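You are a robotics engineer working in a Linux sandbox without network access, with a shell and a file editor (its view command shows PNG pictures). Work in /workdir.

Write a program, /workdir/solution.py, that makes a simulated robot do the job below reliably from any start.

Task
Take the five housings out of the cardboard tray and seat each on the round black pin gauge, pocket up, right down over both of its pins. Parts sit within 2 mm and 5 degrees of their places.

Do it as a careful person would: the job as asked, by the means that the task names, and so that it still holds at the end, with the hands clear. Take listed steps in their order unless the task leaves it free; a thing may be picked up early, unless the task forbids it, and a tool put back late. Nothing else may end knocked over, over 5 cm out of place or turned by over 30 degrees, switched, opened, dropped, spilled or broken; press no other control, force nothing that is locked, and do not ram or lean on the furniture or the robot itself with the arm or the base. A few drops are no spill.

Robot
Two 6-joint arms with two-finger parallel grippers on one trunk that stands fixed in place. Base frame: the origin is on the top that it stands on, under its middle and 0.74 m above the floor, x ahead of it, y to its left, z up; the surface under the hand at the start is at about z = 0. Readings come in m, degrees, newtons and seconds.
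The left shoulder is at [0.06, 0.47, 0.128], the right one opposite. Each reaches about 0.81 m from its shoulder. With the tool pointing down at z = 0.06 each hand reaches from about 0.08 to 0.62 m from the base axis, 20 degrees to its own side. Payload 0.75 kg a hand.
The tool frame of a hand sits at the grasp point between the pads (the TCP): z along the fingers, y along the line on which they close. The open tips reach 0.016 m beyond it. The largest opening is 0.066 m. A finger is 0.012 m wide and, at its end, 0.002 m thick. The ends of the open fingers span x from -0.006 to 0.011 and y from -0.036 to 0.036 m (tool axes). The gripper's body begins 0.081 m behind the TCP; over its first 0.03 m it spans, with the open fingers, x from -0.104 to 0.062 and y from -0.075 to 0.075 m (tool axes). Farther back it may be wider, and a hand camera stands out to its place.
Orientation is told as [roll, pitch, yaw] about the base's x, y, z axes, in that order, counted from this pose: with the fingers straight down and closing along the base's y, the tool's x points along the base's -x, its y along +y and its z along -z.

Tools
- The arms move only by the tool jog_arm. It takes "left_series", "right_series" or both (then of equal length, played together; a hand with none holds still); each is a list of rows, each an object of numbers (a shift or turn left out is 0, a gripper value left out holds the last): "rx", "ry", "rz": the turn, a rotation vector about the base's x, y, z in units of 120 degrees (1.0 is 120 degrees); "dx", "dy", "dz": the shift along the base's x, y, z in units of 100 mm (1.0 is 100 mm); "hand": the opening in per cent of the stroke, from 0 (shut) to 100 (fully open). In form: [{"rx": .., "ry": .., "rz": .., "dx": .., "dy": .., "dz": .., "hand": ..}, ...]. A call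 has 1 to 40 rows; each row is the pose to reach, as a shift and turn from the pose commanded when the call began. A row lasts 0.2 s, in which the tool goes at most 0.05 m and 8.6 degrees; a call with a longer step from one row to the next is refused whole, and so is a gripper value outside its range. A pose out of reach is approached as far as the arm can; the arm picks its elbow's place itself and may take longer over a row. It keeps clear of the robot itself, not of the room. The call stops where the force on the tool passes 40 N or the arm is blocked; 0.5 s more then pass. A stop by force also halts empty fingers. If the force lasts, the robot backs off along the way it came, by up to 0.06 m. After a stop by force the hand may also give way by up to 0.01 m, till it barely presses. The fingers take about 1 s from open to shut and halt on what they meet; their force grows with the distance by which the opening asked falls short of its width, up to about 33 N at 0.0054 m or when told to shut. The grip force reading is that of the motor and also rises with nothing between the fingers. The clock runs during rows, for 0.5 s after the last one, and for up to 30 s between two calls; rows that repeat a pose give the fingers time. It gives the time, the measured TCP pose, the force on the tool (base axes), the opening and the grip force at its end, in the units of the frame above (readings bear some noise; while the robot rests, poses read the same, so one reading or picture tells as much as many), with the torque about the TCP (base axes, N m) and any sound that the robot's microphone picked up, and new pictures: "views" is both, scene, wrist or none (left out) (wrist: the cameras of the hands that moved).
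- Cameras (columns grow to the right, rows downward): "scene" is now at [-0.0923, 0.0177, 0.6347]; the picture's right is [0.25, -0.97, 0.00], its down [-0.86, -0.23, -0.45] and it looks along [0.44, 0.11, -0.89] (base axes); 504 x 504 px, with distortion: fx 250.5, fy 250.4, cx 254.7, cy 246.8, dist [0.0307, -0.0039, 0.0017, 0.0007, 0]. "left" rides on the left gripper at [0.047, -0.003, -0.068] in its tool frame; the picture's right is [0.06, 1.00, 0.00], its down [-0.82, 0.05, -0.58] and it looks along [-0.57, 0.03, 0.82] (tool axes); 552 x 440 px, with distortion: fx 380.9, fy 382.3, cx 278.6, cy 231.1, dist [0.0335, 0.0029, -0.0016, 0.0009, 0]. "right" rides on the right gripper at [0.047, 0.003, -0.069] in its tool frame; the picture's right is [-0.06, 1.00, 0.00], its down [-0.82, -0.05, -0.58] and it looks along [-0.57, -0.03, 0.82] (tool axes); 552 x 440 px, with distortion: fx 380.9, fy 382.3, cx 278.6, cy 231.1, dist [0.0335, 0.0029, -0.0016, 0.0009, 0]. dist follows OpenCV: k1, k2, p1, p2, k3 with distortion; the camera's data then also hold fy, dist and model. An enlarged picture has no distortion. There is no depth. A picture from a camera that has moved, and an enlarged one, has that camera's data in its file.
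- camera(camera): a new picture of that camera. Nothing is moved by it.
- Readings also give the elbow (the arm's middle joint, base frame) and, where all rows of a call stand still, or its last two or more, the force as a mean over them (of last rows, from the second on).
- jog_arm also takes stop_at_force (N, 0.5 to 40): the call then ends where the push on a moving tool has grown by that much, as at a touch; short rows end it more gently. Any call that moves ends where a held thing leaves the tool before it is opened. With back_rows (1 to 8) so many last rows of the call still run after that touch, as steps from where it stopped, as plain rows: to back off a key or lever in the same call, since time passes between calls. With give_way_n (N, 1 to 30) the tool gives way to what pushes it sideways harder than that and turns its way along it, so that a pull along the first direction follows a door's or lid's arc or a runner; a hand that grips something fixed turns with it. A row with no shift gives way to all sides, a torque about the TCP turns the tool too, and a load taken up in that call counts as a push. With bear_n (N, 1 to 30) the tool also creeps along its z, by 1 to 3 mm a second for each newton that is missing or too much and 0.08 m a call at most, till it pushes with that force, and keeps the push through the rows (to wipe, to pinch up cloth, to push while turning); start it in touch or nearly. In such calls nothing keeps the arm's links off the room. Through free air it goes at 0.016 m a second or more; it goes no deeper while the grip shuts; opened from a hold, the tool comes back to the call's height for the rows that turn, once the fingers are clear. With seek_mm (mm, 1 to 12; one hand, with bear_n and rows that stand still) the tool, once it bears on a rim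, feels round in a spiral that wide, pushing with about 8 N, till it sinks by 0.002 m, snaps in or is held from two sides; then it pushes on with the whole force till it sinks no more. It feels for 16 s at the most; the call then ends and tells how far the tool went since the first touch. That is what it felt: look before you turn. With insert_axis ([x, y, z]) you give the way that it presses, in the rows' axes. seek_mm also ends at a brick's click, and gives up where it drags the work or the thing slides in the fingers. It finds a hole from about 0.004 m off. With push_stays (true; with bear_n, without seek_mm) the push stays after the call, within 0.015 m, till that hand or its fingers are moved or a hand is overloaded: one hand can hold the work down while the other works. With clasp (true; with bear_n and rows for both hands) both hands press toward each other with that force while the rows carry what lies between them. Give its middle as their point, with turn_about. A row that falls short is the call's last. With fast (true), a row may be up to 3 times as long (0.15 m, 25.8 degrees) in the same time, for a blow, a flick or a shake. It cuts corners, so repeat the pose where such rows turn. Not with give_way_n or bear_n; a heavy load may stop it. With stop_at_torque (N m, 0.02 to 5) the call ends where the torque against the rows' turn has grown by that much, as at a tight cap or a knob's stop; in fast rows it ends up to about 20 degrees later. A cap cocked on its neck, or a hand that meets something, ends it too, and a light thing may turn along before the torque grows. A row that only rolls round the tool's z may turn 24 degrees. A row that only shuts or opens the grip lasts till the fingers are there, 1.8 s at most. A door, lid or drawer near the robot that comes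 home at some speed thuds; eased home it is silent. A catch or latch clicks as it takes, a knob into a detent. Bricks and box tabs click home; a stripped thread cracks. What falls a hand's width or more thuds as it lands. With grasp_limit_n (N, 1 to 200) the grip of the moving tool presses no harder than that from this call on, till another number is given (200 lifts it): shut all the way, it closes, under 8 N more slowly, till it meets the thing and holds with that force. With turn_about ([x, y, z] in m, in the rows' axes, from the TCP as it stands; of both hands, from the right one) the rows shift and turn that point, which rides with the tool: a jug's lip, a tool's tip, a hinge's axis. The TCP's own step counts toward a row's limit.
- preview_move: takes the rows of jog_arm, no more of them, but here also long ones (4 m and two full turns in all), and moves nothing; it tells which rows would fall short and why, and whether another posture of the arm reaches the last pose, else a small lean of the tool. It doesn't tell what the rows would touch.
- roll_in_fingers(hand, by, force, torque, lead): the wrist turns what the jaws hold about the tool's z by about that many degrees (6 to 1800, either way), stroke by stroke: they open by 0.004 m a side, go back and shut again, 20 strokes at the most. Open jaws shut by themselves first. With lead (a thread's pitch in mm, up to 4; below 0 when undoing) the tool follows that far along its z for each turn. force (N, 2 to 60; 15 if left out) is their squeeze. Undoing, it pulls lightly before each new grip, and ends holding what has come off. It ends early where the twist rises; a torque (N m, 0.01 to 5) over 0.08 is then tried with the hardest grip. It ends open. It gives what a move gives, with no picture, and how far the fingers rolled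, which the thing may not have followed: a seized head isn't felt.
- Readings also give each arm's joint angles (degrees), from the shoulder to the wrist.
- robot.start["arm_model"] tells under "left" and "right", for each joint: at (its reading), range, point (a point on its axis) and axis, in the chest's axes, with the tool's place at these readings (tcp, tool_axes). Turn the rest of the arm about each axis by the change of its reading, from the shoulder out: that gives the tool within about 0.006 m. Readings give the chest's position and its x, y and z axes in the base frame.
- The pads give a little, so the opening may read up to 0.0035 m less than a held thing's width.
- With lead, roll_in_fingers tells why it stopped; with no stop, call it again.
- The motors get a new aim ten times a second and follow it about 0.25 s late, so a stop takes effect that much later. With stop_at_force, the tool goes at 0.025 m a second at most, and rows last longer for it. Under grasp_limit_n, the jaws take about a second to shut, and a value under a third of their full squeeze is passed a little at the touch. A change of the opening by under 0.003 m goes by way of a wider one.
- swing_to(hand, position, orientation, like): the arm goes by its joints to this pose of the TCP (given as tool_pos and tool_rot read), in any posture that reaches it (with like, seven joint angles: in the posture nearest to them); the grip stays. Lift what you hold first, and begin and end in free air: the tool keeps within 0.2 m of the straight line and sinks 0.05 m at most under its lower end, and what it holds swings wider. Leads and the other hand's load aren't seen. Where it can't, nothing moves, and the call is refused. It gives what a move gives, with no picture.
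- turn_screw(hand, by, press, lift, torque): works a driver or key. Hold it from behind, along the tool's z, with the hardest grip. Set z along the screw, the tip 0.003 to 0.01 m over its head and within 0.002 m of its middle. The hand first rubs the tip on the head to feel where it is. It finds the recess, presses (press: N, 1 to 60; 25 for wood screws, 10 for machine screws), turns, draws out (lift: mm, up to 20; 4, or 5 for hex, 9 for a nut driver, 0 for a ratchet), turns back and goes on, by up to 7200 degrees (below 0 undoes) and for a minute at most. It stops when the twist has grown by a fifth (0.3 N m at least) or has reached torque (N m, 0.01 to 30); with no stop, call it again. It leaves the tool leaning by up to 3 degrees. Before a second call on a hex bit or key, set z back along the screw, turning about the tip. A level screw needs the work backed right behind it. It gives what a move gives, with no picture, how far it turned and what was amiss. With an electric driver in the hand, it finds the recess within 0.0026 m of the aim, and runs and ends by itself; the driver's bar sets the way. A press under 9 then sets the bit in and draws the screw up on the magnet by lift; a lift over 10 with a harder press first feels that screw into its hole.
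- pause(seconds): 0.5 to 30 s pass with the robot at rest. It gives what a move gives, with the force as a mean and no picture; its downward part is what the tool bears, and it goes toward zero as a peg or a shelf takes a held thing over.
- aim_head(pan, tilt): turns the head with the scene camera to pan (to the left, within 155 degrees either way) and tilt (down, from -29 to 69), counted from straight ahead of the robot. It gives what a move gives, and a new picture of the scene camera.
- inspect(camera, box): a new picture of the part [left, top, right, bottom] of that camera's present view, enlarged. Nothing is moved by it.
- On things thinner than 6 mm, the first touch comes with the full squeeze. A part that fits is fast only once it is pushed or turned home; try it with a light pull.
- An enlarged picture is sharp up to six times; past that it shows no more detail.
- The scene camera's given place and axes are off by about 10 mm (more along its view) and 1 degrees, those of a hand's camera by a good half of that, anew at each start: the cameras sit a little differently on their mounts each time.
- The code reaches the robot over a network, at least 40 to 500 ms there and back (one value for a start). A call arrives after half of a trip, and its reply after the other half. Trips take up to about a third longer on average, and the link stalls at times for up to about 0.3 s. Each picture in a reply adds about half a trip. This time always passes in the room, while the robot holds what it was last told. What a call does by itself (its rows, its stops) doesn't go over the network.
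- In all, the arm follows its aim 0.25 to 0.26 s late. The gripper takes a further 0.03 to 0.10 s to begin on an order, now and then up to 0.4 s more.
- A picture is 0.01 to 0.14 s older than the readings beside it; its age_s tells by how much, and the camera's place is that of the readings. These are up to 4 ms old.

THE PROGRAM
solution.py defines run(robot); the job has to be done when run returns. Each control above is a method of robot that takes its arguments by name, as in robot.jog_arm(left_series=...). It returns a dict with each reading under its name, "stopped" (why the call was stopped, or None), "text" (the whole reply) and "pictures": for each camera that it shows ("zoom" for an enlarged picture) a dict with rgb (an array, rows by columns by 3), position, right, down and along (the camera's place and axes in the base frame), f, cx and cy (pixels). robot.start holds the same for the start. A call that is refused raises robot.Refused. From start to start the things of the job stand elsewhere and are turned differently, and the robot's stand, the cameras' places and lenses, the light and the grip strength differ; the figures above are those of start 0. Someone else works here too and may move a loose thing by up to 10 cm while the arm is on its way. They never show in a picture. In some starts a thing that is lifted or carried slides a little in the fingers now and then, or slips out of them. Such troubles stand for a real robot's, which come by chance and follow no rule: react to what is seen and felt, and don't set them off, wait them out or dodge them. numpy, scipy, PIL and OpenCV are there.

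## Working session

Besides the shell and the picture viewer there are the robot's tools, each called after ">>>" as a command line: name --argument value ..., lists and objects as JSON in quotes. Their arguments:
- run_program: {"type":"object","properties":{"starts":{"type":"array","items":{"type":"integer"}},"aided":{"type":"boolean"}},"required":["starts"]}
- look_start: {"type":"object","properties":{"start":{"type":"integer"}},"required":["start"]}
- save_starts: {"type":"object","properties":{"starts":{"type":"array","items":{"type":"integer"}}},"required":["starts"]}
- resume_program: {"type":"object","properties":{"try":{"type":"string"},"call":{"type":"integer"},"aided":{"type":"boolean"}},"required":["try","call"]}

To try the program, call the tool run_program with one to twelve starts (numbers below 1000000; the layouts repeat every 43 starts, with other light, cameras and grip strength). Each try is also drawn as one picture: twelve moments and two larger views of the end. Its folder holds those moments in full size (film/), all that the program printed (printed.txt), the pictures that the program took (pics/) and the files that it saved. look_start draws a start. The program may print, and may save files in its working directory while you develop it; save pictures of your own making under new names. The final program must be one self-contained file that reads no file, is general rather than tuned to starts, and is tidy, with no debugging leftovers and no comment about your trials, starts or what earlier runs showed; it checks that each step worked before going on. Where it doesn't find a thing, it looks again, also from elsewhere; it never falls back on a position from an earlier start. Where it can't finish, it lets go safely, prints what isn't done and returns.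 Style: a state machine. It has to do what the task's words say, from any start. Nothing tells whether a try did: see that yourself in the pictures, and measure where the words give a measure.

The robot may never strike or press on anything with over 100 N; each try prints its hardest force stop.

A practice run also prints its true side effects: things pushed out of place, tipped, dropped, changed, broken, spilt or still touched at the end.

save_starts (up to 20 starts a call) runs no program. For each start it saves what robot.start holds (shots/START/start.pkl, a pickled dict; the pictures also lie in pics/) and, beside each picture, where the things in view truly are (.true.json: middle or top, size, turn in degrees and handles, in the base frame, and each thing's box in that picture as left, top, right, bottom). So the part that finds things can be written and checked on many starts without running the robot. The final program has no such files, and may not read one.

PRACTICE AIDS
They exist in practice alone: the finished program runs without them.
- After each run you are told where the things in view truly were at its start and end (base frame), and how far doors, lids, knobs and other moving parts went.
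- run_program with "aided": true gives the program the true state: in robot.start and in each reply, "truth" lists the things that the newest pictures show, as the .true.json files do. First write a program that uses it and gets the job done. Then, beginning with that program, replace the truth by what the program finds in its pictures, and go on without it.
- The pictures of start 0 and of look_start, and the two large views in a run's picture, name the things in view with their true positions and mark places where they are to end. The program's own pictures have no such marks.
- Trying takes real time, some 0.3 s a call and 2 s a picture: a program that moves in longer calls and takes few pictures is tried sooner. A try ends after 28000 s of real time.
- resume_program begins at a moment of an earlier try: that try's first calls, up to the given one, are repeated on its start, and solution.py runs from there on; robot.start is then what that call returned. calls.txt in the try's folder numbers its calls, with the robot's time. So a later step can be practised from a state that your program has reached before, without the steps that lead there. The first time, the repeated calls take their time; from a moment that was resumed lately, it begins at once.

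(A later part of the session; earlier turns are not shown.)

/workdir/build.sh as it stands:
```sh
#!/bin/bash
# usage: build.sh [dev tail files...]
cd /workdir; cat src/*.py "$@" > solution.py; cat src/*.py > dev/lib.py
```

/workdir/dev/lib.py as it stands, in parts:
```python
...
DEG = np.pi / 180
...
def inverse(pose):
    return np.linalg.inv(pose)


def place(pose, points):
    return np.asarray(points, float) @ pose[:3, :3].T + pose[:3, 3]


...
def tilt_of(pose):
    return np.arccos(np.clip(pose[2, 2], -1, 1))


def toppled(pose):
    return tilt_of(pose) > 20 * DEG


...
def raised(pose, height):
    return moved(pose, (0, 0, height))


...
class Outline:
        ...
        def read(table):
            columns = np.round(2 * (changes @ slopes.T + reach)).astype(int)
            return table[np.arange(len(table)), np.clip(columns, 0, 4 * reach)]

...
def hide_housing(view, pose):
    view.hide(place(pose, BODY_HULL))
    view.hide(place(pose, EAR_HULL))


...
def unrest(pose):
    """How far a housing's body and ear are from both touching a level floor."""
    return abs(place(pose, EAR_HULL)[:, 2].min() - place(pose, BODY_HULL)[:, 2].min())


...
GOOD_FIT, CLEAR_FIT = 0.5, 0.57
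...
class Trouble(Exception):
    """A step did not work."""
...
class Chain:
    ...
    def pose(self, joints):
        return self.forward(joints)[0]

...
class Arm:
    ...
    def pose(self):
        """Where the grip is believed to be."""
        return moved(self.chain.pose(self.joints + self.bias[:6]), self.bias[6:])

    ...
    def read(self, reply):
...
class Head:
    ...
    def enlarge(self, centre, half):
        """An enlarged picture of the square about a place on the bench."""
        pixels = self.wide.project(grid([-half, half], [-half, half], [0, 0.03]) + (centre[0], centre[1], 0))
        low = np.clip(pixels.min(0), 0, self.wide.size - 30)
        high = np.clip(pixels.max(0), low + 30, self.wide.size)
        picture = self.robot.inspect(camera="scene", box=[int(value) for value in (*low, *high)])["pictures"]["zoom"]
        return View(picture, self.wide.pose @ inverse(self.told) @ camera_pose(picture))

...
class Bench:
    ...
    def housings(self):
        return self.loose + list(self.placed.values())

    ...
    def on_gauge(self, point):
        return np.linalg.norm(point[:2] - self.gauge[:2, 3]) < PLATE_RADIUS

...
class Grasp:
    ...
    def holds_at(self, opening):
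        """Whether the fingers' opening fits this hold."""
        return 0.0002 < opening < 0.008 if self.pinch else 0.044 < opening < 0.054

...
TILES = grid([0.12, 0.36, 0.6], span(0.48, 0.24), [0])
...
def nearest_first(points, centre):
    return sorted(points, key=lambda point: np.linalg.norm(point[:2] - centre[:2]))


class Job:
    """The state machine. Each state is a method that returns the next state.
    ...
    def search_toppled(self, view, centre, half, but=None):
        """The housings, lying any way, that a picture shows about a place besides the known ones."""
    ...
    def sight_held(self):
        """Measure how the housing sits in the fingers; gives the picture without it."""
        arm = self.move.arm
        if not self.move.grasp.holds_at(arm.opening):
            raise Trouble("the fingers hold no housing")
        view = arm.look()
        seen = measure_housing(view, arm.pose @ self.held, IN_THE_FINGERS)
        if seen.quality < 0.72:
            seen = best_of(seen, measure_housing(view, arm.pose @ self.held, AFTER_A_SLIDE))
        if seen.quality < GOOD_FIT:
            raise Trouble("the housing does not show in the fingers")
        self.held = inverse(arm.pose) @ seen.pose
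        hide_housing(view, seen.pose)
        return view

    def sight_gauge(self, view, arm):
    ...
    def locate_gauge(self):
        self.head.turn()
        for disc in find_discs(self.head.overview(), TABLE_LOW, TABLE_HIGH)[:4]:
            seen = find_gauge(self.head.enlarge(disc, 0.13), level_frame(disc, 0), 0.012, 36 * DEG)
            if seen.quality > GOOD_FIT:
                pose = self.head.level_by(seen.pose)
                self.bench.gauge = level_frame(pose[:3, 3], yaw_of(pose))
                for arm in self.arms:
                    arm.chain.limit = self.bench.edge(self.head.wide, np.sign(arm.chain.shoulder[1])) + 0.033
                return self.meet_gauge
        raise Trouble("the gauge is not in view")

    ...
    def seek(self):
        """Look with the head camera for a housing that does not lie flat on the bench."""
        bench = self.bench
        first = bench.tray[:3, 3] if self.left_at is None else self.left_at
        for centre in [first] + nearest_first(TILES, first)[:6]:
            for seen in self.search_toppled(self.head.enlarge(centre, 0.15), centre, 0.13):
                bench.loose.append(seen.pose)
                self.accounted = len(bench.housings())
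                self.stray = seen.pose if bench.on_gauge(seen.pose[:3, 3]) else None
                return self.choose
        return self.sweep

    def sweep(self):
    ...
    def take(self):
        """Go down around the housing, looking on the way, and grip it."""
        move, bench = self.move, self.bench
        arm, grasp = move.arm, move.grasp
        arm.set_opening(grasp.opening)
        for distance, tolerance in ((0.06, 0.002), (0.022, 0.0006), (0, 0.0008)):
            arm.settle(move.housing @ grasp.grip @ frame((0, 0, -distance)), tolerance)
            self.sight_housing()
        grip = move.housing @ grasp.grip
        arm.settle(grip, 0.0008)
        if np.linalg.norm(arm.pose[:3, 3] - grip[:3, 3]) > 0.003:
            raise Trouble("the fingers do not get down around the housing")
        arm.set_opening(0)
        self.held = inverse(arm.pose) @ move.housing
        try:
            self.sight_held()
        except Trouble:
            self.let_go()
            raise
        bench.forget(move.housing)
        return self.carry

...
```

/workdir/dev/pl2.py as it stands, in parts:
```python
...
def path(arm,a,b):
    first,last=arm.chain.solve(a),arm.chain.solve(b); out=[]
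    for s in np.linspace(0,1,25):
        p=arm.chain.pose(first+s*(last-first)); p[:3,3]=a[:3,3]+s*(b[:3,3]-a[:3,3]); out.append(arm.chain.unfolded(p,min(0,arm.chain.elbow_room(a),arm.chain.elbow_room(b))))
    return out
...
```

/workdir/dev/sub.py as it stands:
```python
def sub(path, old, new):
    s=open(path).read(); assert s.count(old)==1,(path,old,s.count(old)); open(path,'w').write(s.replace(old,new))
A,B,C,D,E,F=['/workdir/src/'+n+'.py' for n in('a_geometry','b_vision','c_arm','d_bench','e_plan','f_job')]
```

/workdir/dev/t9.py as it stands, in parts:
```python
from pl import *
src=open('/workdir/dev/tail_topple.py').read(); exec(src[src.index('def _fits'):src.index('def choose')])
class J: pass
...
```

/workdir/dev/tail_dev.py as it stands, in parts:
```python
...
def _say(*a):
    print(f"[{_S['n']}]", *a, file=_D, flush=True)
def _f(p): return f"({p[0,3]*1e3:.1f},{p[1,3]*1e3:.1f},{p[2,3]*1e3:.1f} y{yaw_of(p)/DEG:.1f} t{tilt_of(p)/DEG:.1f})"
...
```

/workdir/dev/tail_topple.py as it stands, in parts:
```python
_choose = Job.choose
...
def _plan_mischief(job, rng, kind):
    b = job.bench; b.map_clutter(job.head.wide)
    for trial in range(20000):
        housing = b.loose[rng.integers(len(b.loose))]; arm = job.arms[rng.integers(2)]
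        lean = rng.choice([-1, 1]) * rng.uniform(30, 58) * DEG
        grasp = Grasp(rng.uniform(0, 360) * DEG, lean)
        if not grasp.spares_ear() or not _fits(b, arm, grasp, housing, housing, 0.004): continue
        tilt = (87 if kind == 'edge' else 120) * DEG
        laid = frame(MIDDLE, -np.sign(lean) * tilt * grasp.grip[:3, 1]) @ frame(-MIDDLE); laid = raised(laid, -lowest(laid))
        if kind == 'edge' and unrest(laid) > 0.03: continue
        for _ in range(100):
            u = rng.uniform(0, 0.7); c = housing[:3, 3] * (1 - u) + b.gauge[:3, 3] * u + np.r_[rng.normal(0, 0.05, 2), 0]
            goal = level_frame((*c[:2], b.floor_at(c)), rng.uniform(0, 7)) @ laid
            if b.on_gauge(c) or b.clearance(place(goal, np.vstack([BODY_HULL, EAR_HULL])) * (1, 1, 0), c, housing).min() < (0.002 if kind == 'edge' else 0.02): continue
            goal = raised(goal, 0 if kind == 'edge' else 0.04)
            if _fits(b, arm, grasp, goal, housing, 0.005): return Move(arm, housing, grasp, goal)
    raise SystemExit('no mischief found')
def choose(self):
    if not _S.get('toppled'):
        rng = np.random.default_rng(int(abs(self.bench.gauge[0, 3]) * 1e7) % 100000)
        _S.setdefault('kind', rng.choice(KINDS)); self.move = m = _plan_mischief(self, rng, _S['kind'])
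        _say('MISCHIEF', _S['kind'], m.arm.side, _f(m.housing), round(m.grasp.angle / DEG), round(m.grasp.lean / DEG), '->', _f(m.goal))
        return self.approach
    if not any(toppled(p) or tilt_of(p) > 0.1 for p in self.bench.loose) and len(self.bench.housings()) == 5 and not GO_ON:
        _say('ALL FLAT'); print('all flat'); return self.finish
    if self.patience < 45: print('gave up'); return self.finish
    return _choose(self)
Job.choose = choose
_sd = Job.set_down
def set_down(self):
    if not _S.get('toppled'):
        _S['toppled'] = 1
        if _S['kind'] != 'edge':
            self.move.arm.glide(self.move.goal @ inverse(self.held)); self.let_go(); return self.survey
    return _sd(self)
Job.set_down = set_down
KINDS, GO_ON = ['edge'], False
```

View /workdir/view/a.png

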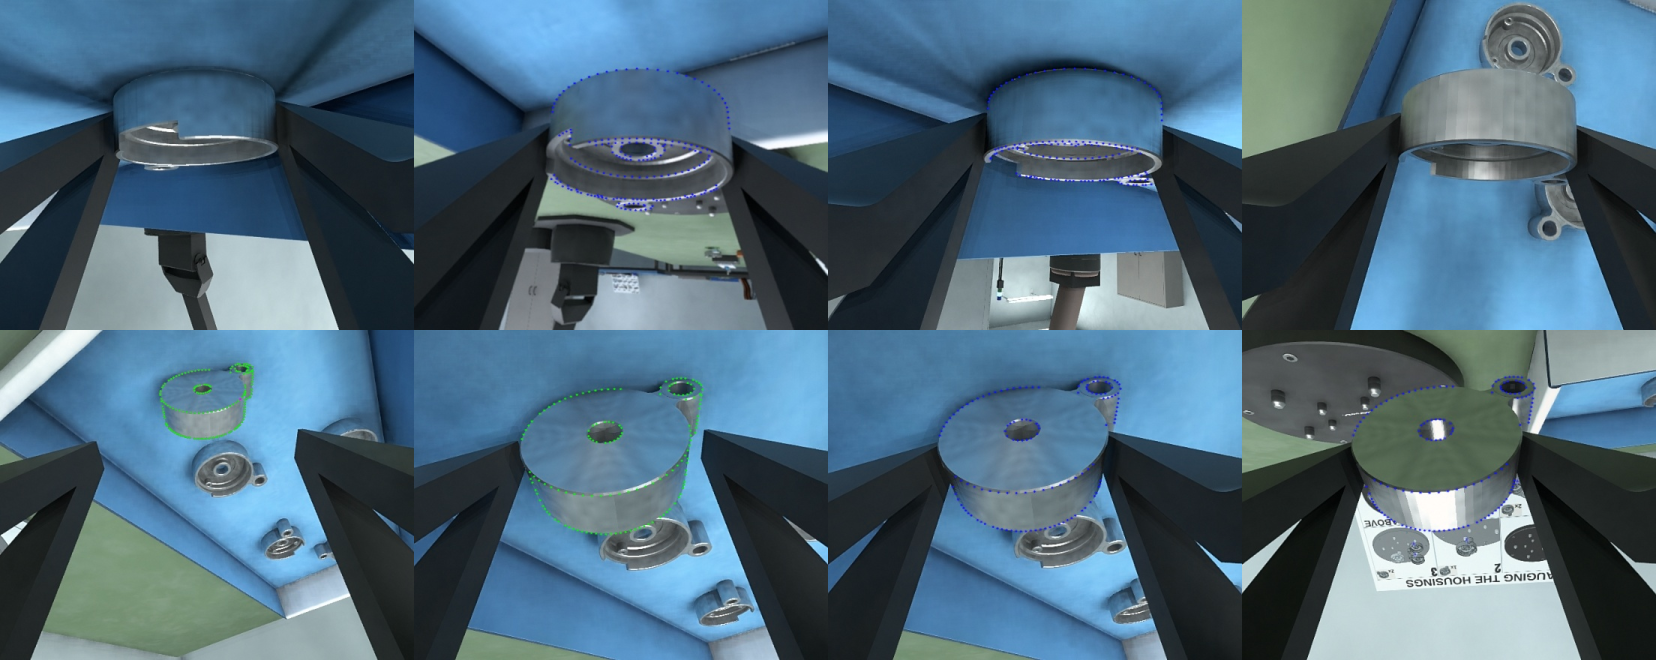

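```bash
cd /workdir
python3 - <<'EOF'
import sys; sys.path.insert(0,'/workdir/dev')
from sub import *
sub(F,'''        if seen.quality < GOOD_FIT:
            raise Trouble("the housing does not show in the fingers")
        self.held = inverse(arm.pose) @ seen.pose
        hide_housing(view, seen.pose)
        return view
''','''        if seen.quality > GOOD_FIT:
            self.held = inverse(arm.pose) @ seen.pose
        elif not toppled(self.move.housing):
            raise Trouble("the housing does not show in the fingers")
        hide_housing(view, arm.pose @ self.held)
        return view
''')
sub(F,'''        """Measure how the housing sits in the fingers; gives the picture without it."""
''','''        """Measure how the housing sits in the fingers; gives the picture without it.

        A toppled housing may show too few edges; for it, the fingers' opening is proof enough.
        """
''')
sub(F,'''        first = bench.tray[:3, 3] if self.left_at is None else self.left_at
        for centre in [first] + nearest_first(TILES, first)[:6]:
            for seen in self.search_toppled(self.head.enlarge(centre, 0.15), centre, 0.13):
                bench.loose.append(seen.pose)
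                self.accounted = len(bench.housings())
                self.stray = seen.pose if bench.on_gauge(seen.pose[:3, 3]) else None
                return self.choose
        return self.sweep
''','''        centre = bench.tray[:3, 3] if self.left_at is None else self.left_at
        for seen in self.search_toppled(self.head.enlarge(centre, 0.15), centre, 0.13):
            bench.loose.append(seen.pose)
            self.accounted = len(bench.housings())
            self.stray = seen.pose if bench.on_gauge(seen.pose[:3, 3]) else None
            return self.choose
        return self.sweep
''')
sub(F,'''        if np.linalg.norm(arm.pose[:3, 3] - grip[:3, 3]) > 0.003:
''','''        if np.linalg.norm(np.minimum(place(inverse(grip), arm.pose[:3, 3]), (1, 1, 0))) > 0.003:
''')
s=open('dev/tail_topple.py').read()
s=s.replace('''        lean = rng.choice([-1, 1]) * rng.uniform(30, 58) * DEG
''','''        lean = rng.choice([-1, 1]) * rng.uniform(30, 58) * DEG
        if kind != 'edge': housing = next(p for p in b.loose if toppled(p)); lean *= 2
''')
s=s.replace("tilt = (87 if kind == 'edge' else 120) * DEG","tilt = (87 if kind == 'edge' else 140) * DEG")
s=s.replace("if kind == 'edge' and unrest(laid) > 0.03: continue","if unrest(laid) > 0.03: continue")
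s=s.replace("goal = raised(goal, 0 if kind == 'edge' else 0.04)","")
s=s.replace("(0.002 if kind == 'edge' else 0.02)","(0.03 if kind == 'edge' and KINDS == ['edge', 'upside'] else 0.004)")
a=s.index('def choose')
s=s[:a]+'''def choose(self):
    stage = _S.setdefault('stage', 0)
    if stage == 1 and not any(toppled(p) for p in self.bench.loose) and len(KINDS) > 1: stage = _S['stage'] = 0; _S['salt'] = _S.get('salt', 0) + 1
    _S['mis'] = stage < len(KINDS)
    if self.patience < 45 or _S.get('salt', 0) > 3: print('gave up'); return self.finish
    if _S['mis']:
        rng = np.random.default_rng(int(abs(self.bench.gauge[0, 3]) * 1e7) % 100000 + _S.get('salt', 0))
        self.move = m = _plan_mischief(self, rng, KINDS[stage])
        _say('MISCHIEF', KINDS[stage], m.arm.side, _f(m.housing), round(m.grasp.angle / DEG), round(m.grasp.lean / DEG), '->', _f(m.goal))
        return self.approach
    if not any(toppled(p) or tilt_of(p) > 0.1 for p in self.bench.loose) and len(self.bench.housings()) == 5 and not GO_ON:
        _say('ALL FLAT'); print('all flat'); return self.finish
    return _choose(self)
Job.choose = choose
_sd = Job.set_down
def set_down(self):
    if _S.pop('mis', 0): _S['stage'] += 1
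    return _sd(self)
Job.set_down = set_down
_sh2 = Job.sight_held
def sight_held(self):
    if _S.get('mis') and self.move.grasp.holds_at(self.move.arm.opening): return None
    return _sh2(self)
Job.sight_held = sight_held
KINDS, GO_ON = ['edge', 'upside'], False
'''
open('dev/tail_topple.py','w').write(s)
s=open('dev/tail_dev.py').read()
open('dev/tail_dev.py','w').write(s)
EOF
./build.sh dev/tail_dev.py dev/tail_topple.py; cd dev; OMP_NUM_THREADS=1 OPENBLAS_NUM_THREADS=1 timeout 560 python3 t8.py 0 60 | grep "STUCK\|upside" | cut -c1-220
```

```text
2 L36 upside [0.306 0.089] gap26: l a310 l-180 slant0 m6.5 ->t160 u1; l a190 l180 slant0 m4.4 ->t160 u5; l a150 l180 slant0 m4.8 ->t160 u4; l a140 l-165 slant15 m5.4 ->t145 u21; l a310 l-165 slant15 m5.5 ->t130 u3; 9s
3 L34 edge [0.299 0.343] gap11: STUCK 1s
5 L28 upside [0.149 0.03 ] gap36: l a220 l180 slant0 m11.9 ->t145 u4; l a210 l-150 slant30 m1.6 ->t100 u38; r a130 l105 slant18 m2.8 ->t70 u3; r a120 l90 slant3 m11.4 ->t55 u1; 7s
8 L30 upside [0.333 0.044] gap29: l a310 l-180 slant0 m11.0 ->t130 u3; r a180 l-150 slant30 m3.3 ->t100 u42; STUCK 3s
11 L5 upside [0.148 0.174] gap18: l a0 l135 slant45 m2.6 ->t100 u42; r a120 l90 slant30 m0.2 ->t55 u1; 3s
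14 L6 upside [ 0.337 -0.085] gap14: r a30 l-150 slant30 m3.0 ->t100 u11; r a60 l-90 slant3 m10.7 ->t40 u1; 4s
16 L23 edge [0.23  0.121] gap10: STUCK 1s
17 L31 upside [ 0.137 -0.13 ] gap79: r a310 l-150 slant30 m6.4 ->t100 u3; r a300 l-90 slant3 m10.6 ->t40 u1; 2s
20 L38 upside [0.255 0.155] gap46: l a50 l-180 slant0 m11.6 ->t145 u2; r a320 l-180 slant0 m10.6 ->t130 u6; r a310 l-150 slant30 m3.3 ->t100 u3; r a300 l-90 slant3 m10.6 ->t40 u1; 6s
23 L1 upside [ 0.186 -0.066] gap5: l a50 l-180 slant0 m8.5 ->t130 u3; l a310 l-150 slant30 m6.8 ->t100 u3; l a300 l-90 slant3 m10.6 ->t40 u1; 6s
26 L37 upside [0.374 0.208] gap3: l a310 l-180 slant0 m11.3 ->t130 u3; l a170 l-150 slant30 m5.6 ->t100 u41; r a60 l-90 slant21 m6.6 ->t40 u1; 4s
29 L40 upside [0.325 0.249] gap1: l a320 l-150 slant30 m4.7 ->t100 u8; r a130 l120 slant31 m4.9 ->t85 u4; r a300 l-90 slant3 m10.1 ->t40 u1; 4s
32 L37 upside [0.362 0.191] gap33: l a320 l-150 slant30 m5.9 ->t100 u8; r a120 l90 slant3 m10.2 ->t55 u1; 2s
35 L4 upside [0.354 0.001] gap12: l a230 l165 slant15 m1.1 ->t130 u3; l a310 l-180 slant0 m11.4 ->t130 u3; r a160 l-150 slant30 m3.3 ->t100 u40; r a60 l-90 slant11 m9.4 ->t40 u1; 5s
38 L10 upside [0.289 0.146] gap21: l a350 l-150 slant30 m5.5 ->t100 u15; r a130 l105 slant17 m2.0 ->t70 u3; r a120 l90 slant3 m11.3 ->t55 u1; 3s
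39 L42 edge [0.283 0.017] gap1: STUCK 1s
41 L28 upside [ 0.136 -0.02 ] gap49: r a220 l180 slant0 m11.0 ->t145 u4; r a310 l-150 slant30 m3.3 ->t100 u3; r a300 l-90 slant3 m10.5 ->t40 u1; 4s
44 L28 upside [0.323 0.071] gap41: l a50 l-180 slant0 m11.2 ->t145 u2; r a310 l-150 slant30 m2.4 ->t100 u3; r a300 l-90 slant3 m10.5 ->t40 u1; 6s
45 L39 edge [ 0.275 -0.029] gap5: STUCK 1s
47 L4 upside [0.31  0.087] gap60: l a0 l-150 slant30 m3.9 ->t100 u15; r a40 l-105 slant23 m6.2 ->t55 u6; 2s
50 L33 upside [ 0.398 -0.057] gap9: r a310 l-180 slant0 m5.1 ->t130 u3; r a310 l-150 slant30 m3.3 ->t100 u3; r a300 l-90 slant3 m10.7 ->t40 u1; 4s
53 L32 upside [0.29  0.039] gap10: l a130 l135 slant45 m1.8 ->t100 u3; l a300 l-90 slant3 m9.2 ->t40 u1; 2s
56 L15 upside [ 0.375 -0.089] gap14: r a170 l-150 slant30 m3.2 ->t100 u41; r a60 l-90 slant21 m7.8 ->t40 u1; 2s
59 L33 upside [0.344 0.049] gap27: l a50 l-180 slant0 m11.7 ->t130 u3; r a310 l-150 slant30 m2.6 ->t100 u3; r a300 l-90 slant3 m10.7 ->t40 u1; 3s
```

>>> run_program --starts '[33,35,37,39,42,72]' --aided true

```text
start 33: the program ran to its end; ended at 606 s after 211 calls; force stops 0; side effects: none; picture: runs/020_start33/film.png
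truly, at the start (base frame, m): deburred housing middle [0.285, 0.311, 0.012], turned -84.0 degrees; deburred housing middle [0.41, 0.273, 0.012], turned -67.0 degrees; deburred housing middle [0.303, 0.227, 0.012], turned 76.0 degrees; deburred housing middle [0.374, 0.142, 0.012], turned 136.0 degrees; deburred housing middle [0.328, 0.065, 0.012], turned 16.0 degrees; tagged cardboard tray middle [0.34, 0.215, 0.026], turned 6.0 degrees; gauging leaflet middle [0.59, -0.115, 0.133], turned -89.0 degrees
truly, at the end (base frame, m): deburred housing middle [0.154, -0.044, 0.009], turned 130.0 degrees; deburred housing middle [0.413, 0.273, 0.012], turned -67.0 degrees; deburred housing middle [0.307, 0.227, 0.012], turned 75.0 degrees; deburred housing middle [0.377, 0.142, 0.012], turned 135.0 degrees; deburred housing middle [0.331, 0.066, 0.012], turned 15.0 degrees; tagged cardboard tray middle [0.343, 0.216, 0.026], turned 5.0 degrees; sensor board middle [0.278, -0.828, 0.006], turned 50.0 degrees
approach: the housing has been moved
approach: the housing has been moved
approach: the housing has been moved
all flat
Not done: 5 of the 5 housings not seated.

start 35: the program ran to its end; ended at 376 s after 164 calls; force stops 0; side effects: none; picture: runs/020_start35/film.png
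truly, at the start (base frame, m): deburred housing middle [0.411, 0.347, 0.012], turned 113.0 degrees; deburred housing middle [0.444, 0.248, 0.012], turned -112.0 degrees; deburred housing middle [0.38, 0.192, 0.012], turned 73.0 degrees; deburred housing middle [0.486, 0.15, 0.012], turned -71.0 degrees; deburred housing middle [0.434, -0.006, 0.012], turned -123.0 degrees; tagged cardboard tray middle [0.416, 0.179, 0.026], turned 3.0 degrees; gauging leaflet middle [0.662, -0.107, 0.133], turned -92.0 degrees
truly, at the end (base frame, m): deburred housing middle [0.411, 0.347, 0.012], turned 113.0 degrees; deburred housing middle [0.444, 0.248, 0.012], turned -112.0 degrees; deburred housing middle [0.18, -0.036, 0.009], turned 137.0 degrees; deburred housing middle [0.486, 0.15, 0.012], turned -71.0 degrees; deburred housing middle [0.434, -0.006, 0.012], turned -123.0 degrees; tagged cardboard tray middle [0.416, 0.179, 0.026], turned 3.0 degrees
take: the housing is no longer where it was
all flat
Not done: 5 of the 5 housings not seated.

start 37: the program ran to its end; ended at 244 s after 110 calls; force stops 0; side effects: none; picture: runs/020_start37/film.png
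truly, at the start (base frame, m): deburred housing middle [0.396, 0.357, 0.012], turned 90.0 degrees; deburred housing middle [0.422, 0.261, 0.012], turned -114.0 degrees; deburred housing middle [0.334, 0.231, 0.012], turned 90.0 degrees; deburred housing middle [0.456, 0.158, 0.012], turned -62.0 degrees; deburred housing middle [0.368, 0.044, 0.012], turned 11.0 degrees; tagged cardboard tray middle [0.391, 0.193, 0.026], turned 1.0 degrees; gauging leaflet middle [0.637, -0.184, 0.133], turned -92.0 degrees
truly, at the end (base frame, m): deburred housing middle [0.396, 0.357, 0.012], turned 90.0 degrees; deburred housing middle [0.235, 0.022, 0.009], turned 62.0 degrees; deburred housing middle [0.334, 0.231, 0.012], turned 90.0 degrees; deburred housing middle [0.456, 0.158, 0.012], turned -62.0 degrees; deburred housing middle [0.368, 0.044, 0.012], turned 11.0 degrees; tagged cardboard tray middle [0.391, 0.193, 0.026], turned 1.0 degrees; gauging leaflet middle [0.637, -0.184, 0.133], turned -92.0 degrees
all flat
Not done: 5 of the 5 housings not seated.

start 39: the program ran to its end; ended at 261 s after 100 calls; force stops 0; side effects: none; picture: runs/020_start39/film.png
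truly, at the start (base frame, m): deburred housing middle [0.224, 0.27, 0.012], turned -91.0 degrees; deburred housing middle [0.329, 0.198, 0.012], turned -104.0 degrees; deburred housing middle [0.246, 0.139, 0.012], turned -109.0 degrees; deburred housing middle [0.368, 0.103, 0.012], turned 87.0 degrees; deburred housing middle [0.308, -0.054, 0.012], turned 177.0 degrees; tagged cardboard tray middle [0.311, 0.125, 0.026], turned 11.0 degrees; gauging leaflet middle [0.609, -0.139, 0.133], turned -79.0 degrees
truly, at the end (base frame, m): deburred housing middle [0.224, 0.27, 0.012], turned -91.0 degrees; deburred housing middle [0.329, 0.198, 0.012], turned -104.0 degrees; deburred housing middle [0.113, -0.037, 0.009], turned 124.0 degrees; deburred housing middle [0.368, 0.103, 0.012], turned 87.0 degrees; deburred housing middle [0.308, -0.054, 0.012], turned 177.0 degrees; tagged cardboard tray middle [0.311, 0.125, 0.026], turned 11.0 degrees; gauging leaflet middle [0.609, -0.139, 0.133], turned -79.0 degrees
all flat
Not done: 5 of the 5 housings not seated.

start 42: the program ran to its end; ended at 765 s after 302 calls; force stops 0; side effects: none; picture: runs/020_start42/film.png
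truly, at the start (base frame, m): deburred housing middle [0.338, 0.308, 0.012], turned -4.0 degrees; deburred housing middle [0.386, 0.21, 0.012], turned -75.0 degrees; deburred housing middle [0.299, 0.079, 0.012], turned 160.0 degrees; deburred housing middle [0.394, 0.058, 0.012], turned -80.0 degrees; deburred housing middle [0.289, -0.036, 0.012], turned -53.0 degrees; tagged cardboard tray middle [0.336, 0.123, 0.026], turned 4.0 degrees; gauging leaflet middle [0.646, -0.163, 0.133], turned -95.0 degrees
truly, at the end (base frame, m): deburred housing middle [0.338, 0.308, 0.012], turned -4.0 degrees; deburred housing middle [0.386, 0.21, 0.012], turned -75.0 degrees; deburred housing middle [0.378, 0.091, 0.024], turned -80.0 degrees; deburred housing middle [0.164, -0.159, 0.009], turned -65.0 degrees; deburred housing middle [0.289, -0.036, 0.012], turned -53.0 degrees; tagged cardboard tray middle [0.336, 0.123, 0.026], turned 4.0 degrees
carry: the right arm stopped: stopped in row 10 (right hand): the held thing left the tool; the commanded pose is now the measured one
approach: the housing is not where it was
take: the housing is no longer where it was
all flat
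Not done: 5 of the 5 housings not seated.

start 72: the program ran to its end; ended at 376 s after 141 calls; force stops 0; side effects: none; picture: runs/020_start72/film.png
truly, at the start (base frame, m): deburred housing middle [0.279, 0.284, 0.012], turned -33.0 degrees; deburred housing middle [0.313, 0.194, 0.012], turned -128.0 degrees; deburred housing middle [0.22, 0.186, 0.012], turned -92.0 degrees; deburred housing middle [0.276, 0.054, 0.012], turned 117.0 degrees; deburred housing middle [0.208, -0.003, 0.012], turned -3.0 degrees; gauging leaflet middle [0.579, -0.09, 0.133], turned -87.0 degrees; tagged cardboard tray middle [0.267, 0.135, 0.026], turned -13.0 degrees
truly, at the end (base frame, m): deburred housing middle [0.279, 0.284, 0.012], turned -33.0 degrees; deburred housing middle [0.313, 0.194, 0.012], turned -128.0 degrees; deburred housing middle [0.458, -0.438, 0.009], turned 96.0 degrees; deburred housing middle [0.276, 0.054, 0.012], turned 117.0 degrees; deburred housing middle [0.208, -0.003, 0.012], turned -3.0 degrees; tagged cardboard tray middle [0.267, 0.135, 0.026], turned -13.0 degrees
all flat
Not done: 5 of the 5 housings not seated.
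```

```bash
cd /workdir; cat > dev/br.sh <<'EOF'
#!/bin/bash
# brief diag: br.sh 020_start42 [from] [to]
awk -v a=${2:-0} -v b=${3:-99999} '{n=substr($1,2)+0} n>=a && n<=b' /workdir/runs/$1/diag.txt | grep "MISCHIEF\|   move\|toppled?\|TROUBLE\|enter\|found\|\] \(sweep\|put_aside\)\|END\|STOPPED" | sed 's/| truth.*//' | cut -c1-150
EOF
chmod +x dev/br.sh; for k in 33 35 37 39 42 72; do echo == $k; dev/br.sh 020_start$k 30; done
```

```text
== 33
[57]     toppled? [0.286 0.307 0.025] (306.7,322.5,29.2 y-28.8 t90.0) q0.64 n [ 0.08 -1.   -0.  ] x [ 0.83  0.06 -0.55]
[57] MISCHIEF upside left (306.7,322.5,29.2 y-28.8 t90.0) 127 91 -> (302.6,295.8,33.6 y69.3 t140.0)
[60]     toppled? [0.299 0.321 0.025] (309.5,326.4,27.2 y-33.7 t90.8) q0.61 n [ 0.07 -1.   -0.01] x [ 0.79  0.06 -0.61]
[60] MISCHIEF upside left (306.7,322.5,29.2 y-38.6 t90.0) 144 94 -> (288.4,292.6,38.1 y41.6 t140.0)
[62]     toppled? [0.297 0.319 0.025] (310.0,326.2,27.7 y-28.3 t91.0) q0.58 n [ 0.06 -1.   -0.02] x [ 0.85  0.06 -0.53]
[62] MISCHIEF upside left (306.7,322.5,29.2 y-27.7 t90.0) 127 91 -> (302.6,295.8,33.6 y69.3 t140.0)
[64]     toppled? [0.298 0.32  0.025] (309.4,326.1,27.7 y-34.2 t90.8) q0.62 n [ 0.07 -1.   -0.01] x [ 0.78  0.06 -0.62]
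[106]     toppled? [0.298 0.305 0.025] (321.7,285.8,21.7 y-7.3 t179.3) q0.69 n [ 0.01 -0.01 -1.  ] x [-0.69  0.73 -0.01]
[106]    move left (321.7,285.8,21.7 y-7.3 t179.3) diam 30 -150 merit 4.2 -> (128.1,-47.8,38.5 y165.0 t100.0) None
[109]     toppled? [0.324 0.3   0.025] (338.9,286.5,14.9 y60.6 t171.5) q0.81 n [ 0.15  0.02 -0.99] x [-0.7   0.7  -0.09]
[111] TROUBLE approach Trouble('the housing has been moved') 
[131]     toppled? [0.298 0.305 0.025] (320.6,284.8,23.5 y-45.5 t178.7) q0.69 n [ 0.02 -0.02 -1.  ] x [-0.68  0.73 -0.02]
[131]    move left (320.6,284.8,23.5 y-45.5 t178.7) diam 40 -150 merit 4.2 -> (128.2,-48.5,35.4 y150.0 t100.0) None
[133]     toppled? [0.324 0.295 0.025] (338.9,283.2,17.2 y45.2 t172.7) q0.82 n [ 0.13  0.   -0.99] x [-0.7   0.7  -0.09]
[135] TROUBLE approach Trouble('the housing has been moved') 
[155]     toppled? [0.298 0.305 0.025] (321.1,285.3,22.7 y-15.9 t179.1) q0.68 n [ 0.01 -0.01 -1.  ] x [-0.68  0.73 -0.01]
[155]    move left (321.1,285.3,22.7 y-15.9 t179.1) diam 50 -150 merit 2.5 -> (127.9,-47.1,31.3 y150.0 t100.0) None
[157]     toppled? [0.323 0.292 0.025] (338.9,280.2,18.8 y41.4 t173.4) q0.82 n [ 0.11 -0.   -0.99] x [-0.7   0.71 -0.08]
[159] TROUBLE approach Trouble('the housing has been moved') 
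[179]     toppled? [0.298 0.305 0.025] (321.8,285.8,21.7 y-22.8 t179.3) q0.68 n [ 0.01 -0.01 -1.  ] x [-0.69  0.73 -0.01]
[179]    move left (321.8,285.8,21.7 y-22.8 t179.3) diam 20 -150 merit 2.4 -> (127.9,-47.1,41.2 y180.0 t100.0) None
[181]     toppled? [0.341 0.268 0.025] (338.0,289.1,12.9 y166.8 t174.1) q0.76 n [ 0.05  0.09 -0.99] x [-0.72  0.7   0.03]
[183]    move left (321.8,285.8,21.7 y-22.8 t179.3) diam 20 -150 merit 2.4 -> (127.9,-47.1,41.2 y180.0 t100.0) None
[185]     toppled? [0.327 0.286 0.025] (321.6,286.0,21.7 y100.0 t176.6) q0.82 n [ 0.05  0.03 -1.  ] x [-0.68  0.73 -0.02]
[211] END cpu 284 patience 52 placed 0 t 601.2
== 35
[65]     toppled? [0.347 0.115 0.025] (366.4,98.6,28.7 y-10.1 t89.0) q0.65 n [0.68 0.73 0.02] x [ 0.62 -0.57 -0.54]
[65] MISCHIEF upside left (366.4,98.6,28.7 y-10.1 t89.0) 233 91 -> (354.5,96.0,33.6 y-29.6 t140.0)
[68]     toppled? [0.36  0.103 0.025] (364.6,95.1,30.1 y-11.4 t91.7) q0.73 n [ 0.7   0.72 -0.03] x [ 0.59 -0.6  -0.54]
[106]     toppled? [0.36  0.071 0.025] (371.6,100.0,21.5 y143.8 t179.4) q0.75 n [-0.    0.01 -1.  ] x [-0.17 -0.98 -0.01]
[106]    move left (371.6,100.0,21.5 y143.8 t179.4) diam 20 -150 merit 3.9 -> (147.9,-17.1,41.2 y180.0 t100.0) None
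[109]     toppled? [0.372 0.109 0.025] (371.6,103.9,12.5 y-151.1 t178.5) q0.82 n [ 0.02 -0.01 -1.  ] x [-0.15 -0.99  0.01]
[112] TROUBLE take Trouble('the housing is no longer where it was') 
[134]     toppled? [0.36  0.07  0.025] (371.1,99.9,22.1 y-138.0 t179.5) q0.75 n [-0.01  0.   -1.  ] x [-0.18 -0.98 -0.  ]
[134]    move left (371.1,99.9,22.1 y-138.0 t179.5) diam 10 -150 merit 3.8 -> (148.2,-18.5,42.7 y180.0 t100.0) None
[137]     toppled? [0.371 0.098 0.025] (366.5,96.3,19.8 y37.9 t178.2) q0.82 n [ 0.02  0.03 -1.  ] x [-0.19 -0.98 -0.03]
[164] END cpu 153 patience 57 placed 0 t 373.2
== 37
[66]     toppled? [0.237 0.09  0.025] (256.8,76.2,23.8 y144.0 t91.1) q0.64 n [-0.94 -0.34 -0.02] x [-0.27  0.78 -0.56]
[66] MISCHIEF upside left (256.8,76.2,23.8 y144.0 t91.1) 41 -101 -> (252.2,14.9,34.1 y172.0 t140.0)
[70]     toppled? [0.233 0.074 0.025] (252.6,77.9,20.5 y-132.3 t60.2) q0.47 n [-0.79 -0.37  0.5 ] x [-0.25 -0.54 -0.8 ]
[73] MISCHIEF upside left (256.8,76.2,23.8 y144.0 t91.1) 41 -101 -> (252.2,14.9,34.1 y172.0 t140.0)
[75]     toppled? [0.242 0.073 0.025] (256.7,76.1,23.4 y144.3 t91.2) q0.65 n [-0.94 -0.34 -0.02] x [-0.27  0.78 -0.56]
[110] END cpu 73 patience 60 placed 0 t 235.6
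== 39
[63]     toppled? [ 0.199 -0.06   0.025] (201.1,-43.5,26.8 y-121.8 t90.2) q0.53 n [-0.98 -0.22 -0.  ] x [ 0.16 -0.7  -0.7 ]
[63]     toppled? [ 0.244 -0.127  0.025] (271.7,-123.2,25.6 y27.3 t83.8) q0.50 n [0.02 0.99 0.11] x [ 0.88  0.04 -0.47]
[63]     toppled? [ 0.292 -0.152  0.025] (262.7,-101.7,44.6 y-7.1 t98.9) q0.47 n [ 0.08 -0.98 -0.15] x [ 0.97  0.11 -0.2 ]
[63] sweep t=99
[65]     found []
[65]     toppled? [ 0.192 -0.06   0.025] (198.0,-47.3,24.8 y-120.7 t90.2) q0.58 n [-0.99 -0.16 -0.  ] x [ 0.12 -0.76 -0.64]
[65]     enter (198.0,-47.3,24.8 y-120.7 t90.2) [-71.7,153.0,7.3,75.3,-61.3,-64.6]
[65] MISCHIEF upside left (198.0,-47.3,24.8 y-120.7 t90.2) 130 97 -> (117.4,-45.9,31.5 y55.4 t140.0)
[69]     toppled? [ 0.195 -0.061  0.025] (201.2,-48.4,29.0 y-127.7 t91.1) q0.51 n [-0.99 -0.16 -0.02] x [ 0.13 -0.67 -0.73]
[100] END cpu 105 patience 60 placed 0 t 253.8
== 42
[30] STOPPED stopped in row 10 (right hand): the held thing left the tool; the commanded pose is now the measured one
[30] TROUBLE carry Trouble('the right arm stopped: stopped in row 10 (right hand): the held thing left the tool; the commanded pose is now the measure
[39] MISCHIEF edge right (304.2,71.5,3.0 y160.6 t0.0) 140 32 -> (391.8,89.1,36.0 y-131.4 t87.0)
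[42]     found ['(302.7,73.6,4.5 y160.4 t0.7) q0.82']
[69] MISCHIEF edge left (384.1,-22.6,3.0 y-81.9 t0.0) 180 34 -> (372.1,17.8,43.6 y-170.0 t87.0)
[72]     found ['(385.4,-27.9,10.1 y-82.2 t2.0) q0.75']
[111]     toppled? [0.35  0.005 0.025] (372.3,-13.0,26.3 y134.0 t91.2) q0.72 n [-0.98 -0.19 -0.02] x [-0.15  0.82 -0.55]
[111] MISCHIEF upside right (372.3,-13.0,26.3 y134.0 t91.2) 41 -97 -> (455.8,-134.8,34.1 y-133.5 t140.0)
[114]     toppled? [ 0.365 -0.033  0.025] (365.8,-13.2,27.3 y134.4 t87.9) q0.67 n [-0.98 -0.2   0.04] x [-0.19  0.82 -0.54]
[116] MISCHIEF upside right (372.3,-13.0,26.3 y134.0 t91.2) 41 -97 -> (455.8,-134.8,34.1 y-133.5 t140.0)
[118]     toppled? [0.357 0.002 0.025] (372.6,-13.1,26.3 y134.1 t91.2) q0.67 n [-0.98 -0.19 -0.02] x [-0.15  0.82 -0.55]
[161]     toppled? [ 0.446 -0.135  0.025] (460.6,-132.9,17.5 y-171.2 t179.6) q0.78 n [ 0.    0.01 -1.  ] x [-0.63  0.77  0.  ]
[161]    move right (460.6,-132.9,17.5 y-171.2 t179.6) diam 50 -150 merit 3.0 -> (151.8,-148.5,31.3 y-60.0 t100.0) None
[164]     toppled? [ 0.451 -0.118  0.025] (463.8,-135.4,13.6 y-168.9 t179.6) q0.82 n [-0.   -0.01 -1.  ] x [-0.63  0.78 -0.  ]
[210]     toppled? [ 0.17  -0.164  0.025] (167.8,-144.2,24.0 y-70.7 t89.2) q0.61 n [ 0.97 -0.24  0.01] x [-0.19 -0.82 -0.54]
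[210]    move right (167.8,-144.2,24.0 y-70.7 t89.2) diam 60 -90 merit 10.6 -> (431.4,-405.3,16.1 y45.0 t40.0) None
[213]     toppled? [ 0.157 -0.152  0.025] (152.1,-133.7,23.7 y-66.9 t90.2) q0.51 n [ 0.98 -0.21 -0.  ] x [-0.17 -0.8  -0.57]
[213] TROUBLE approach Trouble('the housing is not where it was') 
[234]     toppled? [ 0.169 -0.164  0.025] (167.6,-144.0,24.4 y-71.0 t89.2) q0.60 n [ 0.97 -0.24  0.01] x [-0.19 -0.82 -0.54]
[234]    move right (167.6,-144.0,24.4 y-71.0 t89.2) diam 50 -75 merit 8.7 -> (156.5,-149.4,12.2 y-60.0 t25.0) None
[236]     toppled? [ 0.19  -0.142  0.025] (175.3,-157.1,24.3 y-66.5 t87.4) q0.61 n [ 0.98 -0.2   0.05] x [-0.14 -0.81 -0.57]
[238]    move right (167.6,-144.0,24.4 y-71.0 t89.2) diam 50 -75 merit 8.7 -> (156.5,-149.4,12.2 y-60.0 t25.0) None
[240]     toppled? [ 0.171 -0.158  0.025] (167.4,-143.9,24.6 y-71.3 t89.8) q0.60 n [ 0.97 -0.24  0.  ] x [-0.2  -0.82 -0.54]
[250] TROUBLE take Trouble('the housing is no longer where it was') 
[272]     toppled? [ 0.169 -0.164  0.025] (167.6,-144.1,24.3 y-71.0 t89.2) q0.61 n [ 0.97 -0.24  0.01] x [-0.19 -0.82 -0.54]
[272]    move right (167.6,-144.1,24.3 y-71.0 t89.2) diam 50 -90 merit 9.9 -> (154.6,-149.1,18.5 y-60.0 t40.0) None
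[275]     toppled? [ 0.174 -0.16   0.025] (168.2,-141.4,26.1 y-69.7 t88.2) q0.61 n [ 0.97 -0.24  0.03] x [-0.18 -0.81 -0.56]
[302] END cpu 296 patience 52 placed 0 t 761.7
== 72
[63]     toppled? [0.081 0.188 0.025] (87.2,193.4,25.9 y-110.9 t85.8) q0.52 n [-1.   -0.05  0.07] x [ 0.02 -0.92 -0.4 ]
[63]     toppled? [0.211 0.265 0.025] (248.2,285.8,29.7 y86.8 t155.4) q0.41 n [-0.19  0.37 -0.91] x [ 0.8  -0.48 -0.36]
[63]     toppled? [0.21  0.083 0.025] (252.6,68.0,31.0 y-117.5 t101.6) q0.36 n [-0.98 -0.09 -0.2 ] x [ 0.19 -0.83 -0.53]
[63] sweep t=95
[66]     found []
[66]     toppled? [0.091 0.183 0.025] (97.1,195.4,24.2 y-128.4 t89.2) q0.66 n [-1.   -0.04  0.01] x [ 0.02 -0.76 -0.65]
[66]     enter (97.1,195.4,24.2 y-128.4 t89.2) [-167.0,381.7,6.7,73.8,-64.1,-71.9]
[66] MISCHIEF upside left (97.1,195.4,24.2 y-128.4 t89.2) 121 98 -> (43.9,136.8,29.2 y-119.4 t140.0)
[68]     toppled? [0.091 0.187 0.025] (97.1,192.1,24.4 y-134.0 t91.1) q0.56 n [-1.   -0.03 -0.02] x [ 0.03 -0.7  -0.71]
[68]     enter (96.9,195.5,26.0 y-121.2 t91.2) [-167.2,381.8,8.5,68.9,-70.4,-65.7]
[68] MISCHIEF upside left (96.9,195.5,26.0 y-121.2 t91.2) 127 113 -> (219.5,189.4,33.6 y31.5 t140.0)
[70]     toppled? [0.094 0.196 0.025] (93.6,196.9,23.9 y-130.5 t88.9) q0.58 n [-1.   -0.03  0.02] x [ 0.01 -0.74 -0.67]
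[109]     toppled? [0.22  0.175 0.025] (225.7,182.5,21.0 y15.2 t179.5) q0.76 n [-0.01  0.   -1.  ] x [-0.22  0.98  0.01]
[109]    move right (225.7,182.5,21.0 y15.2 t179.5) diam 180 135 merit 0.9 -> (437.2,-384.2,43.0 y150.0 t100.0) None
[111]     toppled? [0.235 0.163 0.025] (227.7,185.5,20.5 y134.2 t179.7) q0.70 n [ 0.  0. -1.] x [-0.2   0.98  0.  ]
[141] END cpu 162 patience 59 placed 0 t 372.8
```

```bash
cd /workdir && grep "truth hous\|truth tray\|truth .*tray" runs/020_start33/diag.txt | sed 's/.*\(\[[0-9]*\]\).*\(tray([^)]*)\).*/\1 \2/' | tr '\n' ' '; echo; awk '{n=substr($1,2)+0} n>=60 && n<=86' runs/020_start33/diag.txt | grep -v "truth\|weak\|loose" | cut -c1-170; echo; grep -h "loose\|truth" runs/020_start42/diag.txt | sed -n '5,6p;19,22p' | cut -c1-330;  awk '{n=substr($1,2)+0} n>=240 && n<=250' runs/020_start42/diag.txt | grep -v "truth\|loose" | cut -c1-170
```

```text
[8] tray(340,215,26 y6.0 t0) [14] tray(340,215,26 y6.0 t0) [38] tray(340,216,26 y6.0 t0) [87] tray(340,216,26 y6.0 t0) [111] tray(340,216,26 y6.0 t0) [112] tray(340,216,26 y6.0 t0) [135] tray(340,216,26 y6.0 t0) [136] tray(340,216,26 y6.0 t0) [159] tray(340,216,26 y6.0 t0) [160] tray(340,216,26 y6.0 t0) [208] tray(343,216,26 y5.0 t0) 
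[60]     toppled? [0.299 0.321 0.025] (309.5,326.4,27.2 y-33.7 t90.8) q0.61 n [ 0.07 -1.   -0.01] x [ 0.79  0.06 -0.61]
[60] MISCHIEF upside left (306.7,322.5,29.2 y-38.6 t90.0) 144 94 -> (288.4,292.6,38.1 y41.6 t140.0)
[60] approach t=136
[62]     toppled? [0.297 0.319 0.025] (310.0,326.2,27.7 y-28.3 t91.0) q0.58 n [ 0.06 -1.   -0.02] x [ 0.85  0.06 -0.53]
[62] MISCHIEF upside left (306.7,322.5,29.2 y-27.7 t90.0) 127 91 -> (302.6,295.8,33.6 y69.3 t140.0)
[62] approach t=153
[64]     toppled? [0.298 0.32  0.025] (309.4,326.1,27.7 y-34.2 t90.8) q0.62 n [ 0.07 -1.   -0.01] x [ 0.78  0.06 -0.62]
[64]     housing q0.62 off [2.6,3.6,-1.5,0.4,5.9,-0.3] grip-goal [-21.2,-12.3,99.9,-0.5,-6.0,0.5] F [-2.5,2.1,-4.2]
[64] take t=170
[67]     housing q0.64 off [-4.0,3.1,-3.2,1.0,-4.1,-0.6] grip-goal [3.7,-1.8,64.9,-1.4,3.8,0.7] F [-1.7,-0.8,-1.5]
[69]     housing q0.65 off [-1.0,-0.7,-0.1,-0.2,0.4,-0.3] grip-goal [-1.4,0.7,21.7,0.4,-0.1,0.4] F [3.0,0.4,-3.6]
[71]     housing q0.67 off [-1.1,-0.5,0.2,-0.4,4.2,0.0] grip-goal [1.1,1.1,-0.2,0.4,-4.1,-0.1] F [-2.6,1.0,-3.4]
[74] carry t=205
[77] set_down t=224
[84] survey t=239

[36]    truth hous(338,308,12 y-4.0 t0) hous(386,210,12 y-75.0 t0) hous(297,76,12 y160.0 t0) hous(385,-31,12 y-82.0 t0) hous(289,-36,12 y-53.0 t0) tray(336,123,26 y4.0 t0)
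[39]    loose (284.2,-30.7,3.0 y-52.1 t0.0) (384.0,-22.7,3.0 y-81.9 t0.0) (327.4,305.1,3.0 y-3.5 t0.0) (304.2,71.5,3.0 y160.6 t0.0) (381.2,215.8,3.0 y-74.9 t0.0) placed []
[253]    truth hous(338,308,12 y-4.0 t0) hous(386,210,12 y-75.0 t0) hous(378,91,24 y-80.0 t90) hous(171,-152,21 y-104.0 t90) hous(289,-36,12 y-53.0 t0) tray(336,123,26 y4.0 t0)
[271]    loose (284.3,-30.8,3.0 y-52.1 t0.0) (327.6,305.1,3.0 y-3.3 t0.0) (381.3,215.7,3.0 y-74.8 t0.0) (389.4,99.6,3.0 y-73.4 t0.0) placed []
[299]    truth hous(338,308,12 y-4.0 t0) hous(386,210,12 y-75.0 t0) hous(378,91,24 y-80.0 t90) hous(164,-159,9 y-65.0 t0) hous(289,-36,12 y-53.0 t0) tray(336,123,26 y4.0 t0)
[302]    loose (284.3,-30.9,3.0 y-52.2 t0.0) (327.5,305.0,3.0 y-3.6 t0.0) (381.3,215.7,3.0 y-74.9 t0.0) (162.8,-152.5,0.0 y-64.4 t0.0) (389.4,99.6,3.0 y-73.6 t0.0) placed []
[240]     toppled? [ 0.171 -0.158  0.025] (167.4,-143.9,24.6 y-71.3 t89.8) q0.60 n [ 0.97 -0.24  0.  ] x [-0.2  -0.82 -0.54]
[240]     weak/wide q0.61 [-0.1,0.2,-0.3,4.6,-0.6,0.4]
[240]     housing q0.61 off [-0.1,0.2,-0.3,4.6,-0.6,0.4] grip-goal [15.4,17.1,97.8,-4.4,0.6,-0.4] F [0.8,0.1,-0.3]
[240] take t=620
[243]     housing q0.58 off [-1.6,3.1,-0.2,-4.1,1.2,-0.2] grip-goal [16.4,-2.7,58.0,4.0,-1.2,0.3] F [3.7,6.2,0.3]
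[247]     housing q0.55 off [-0.3,-0.2,-1.0,-0.8,0.5,0.2] grip-goal [6.5,1.0,22.6,0.7,-0.8,-0.2] F [-2.7,-4.2,-2.4]
[250]     weak/wide q0.48 [-0.2,-0.8,-0.1,-1.1,0.2,-0.4]
[250] recover t=651
[250] survey t=651
```

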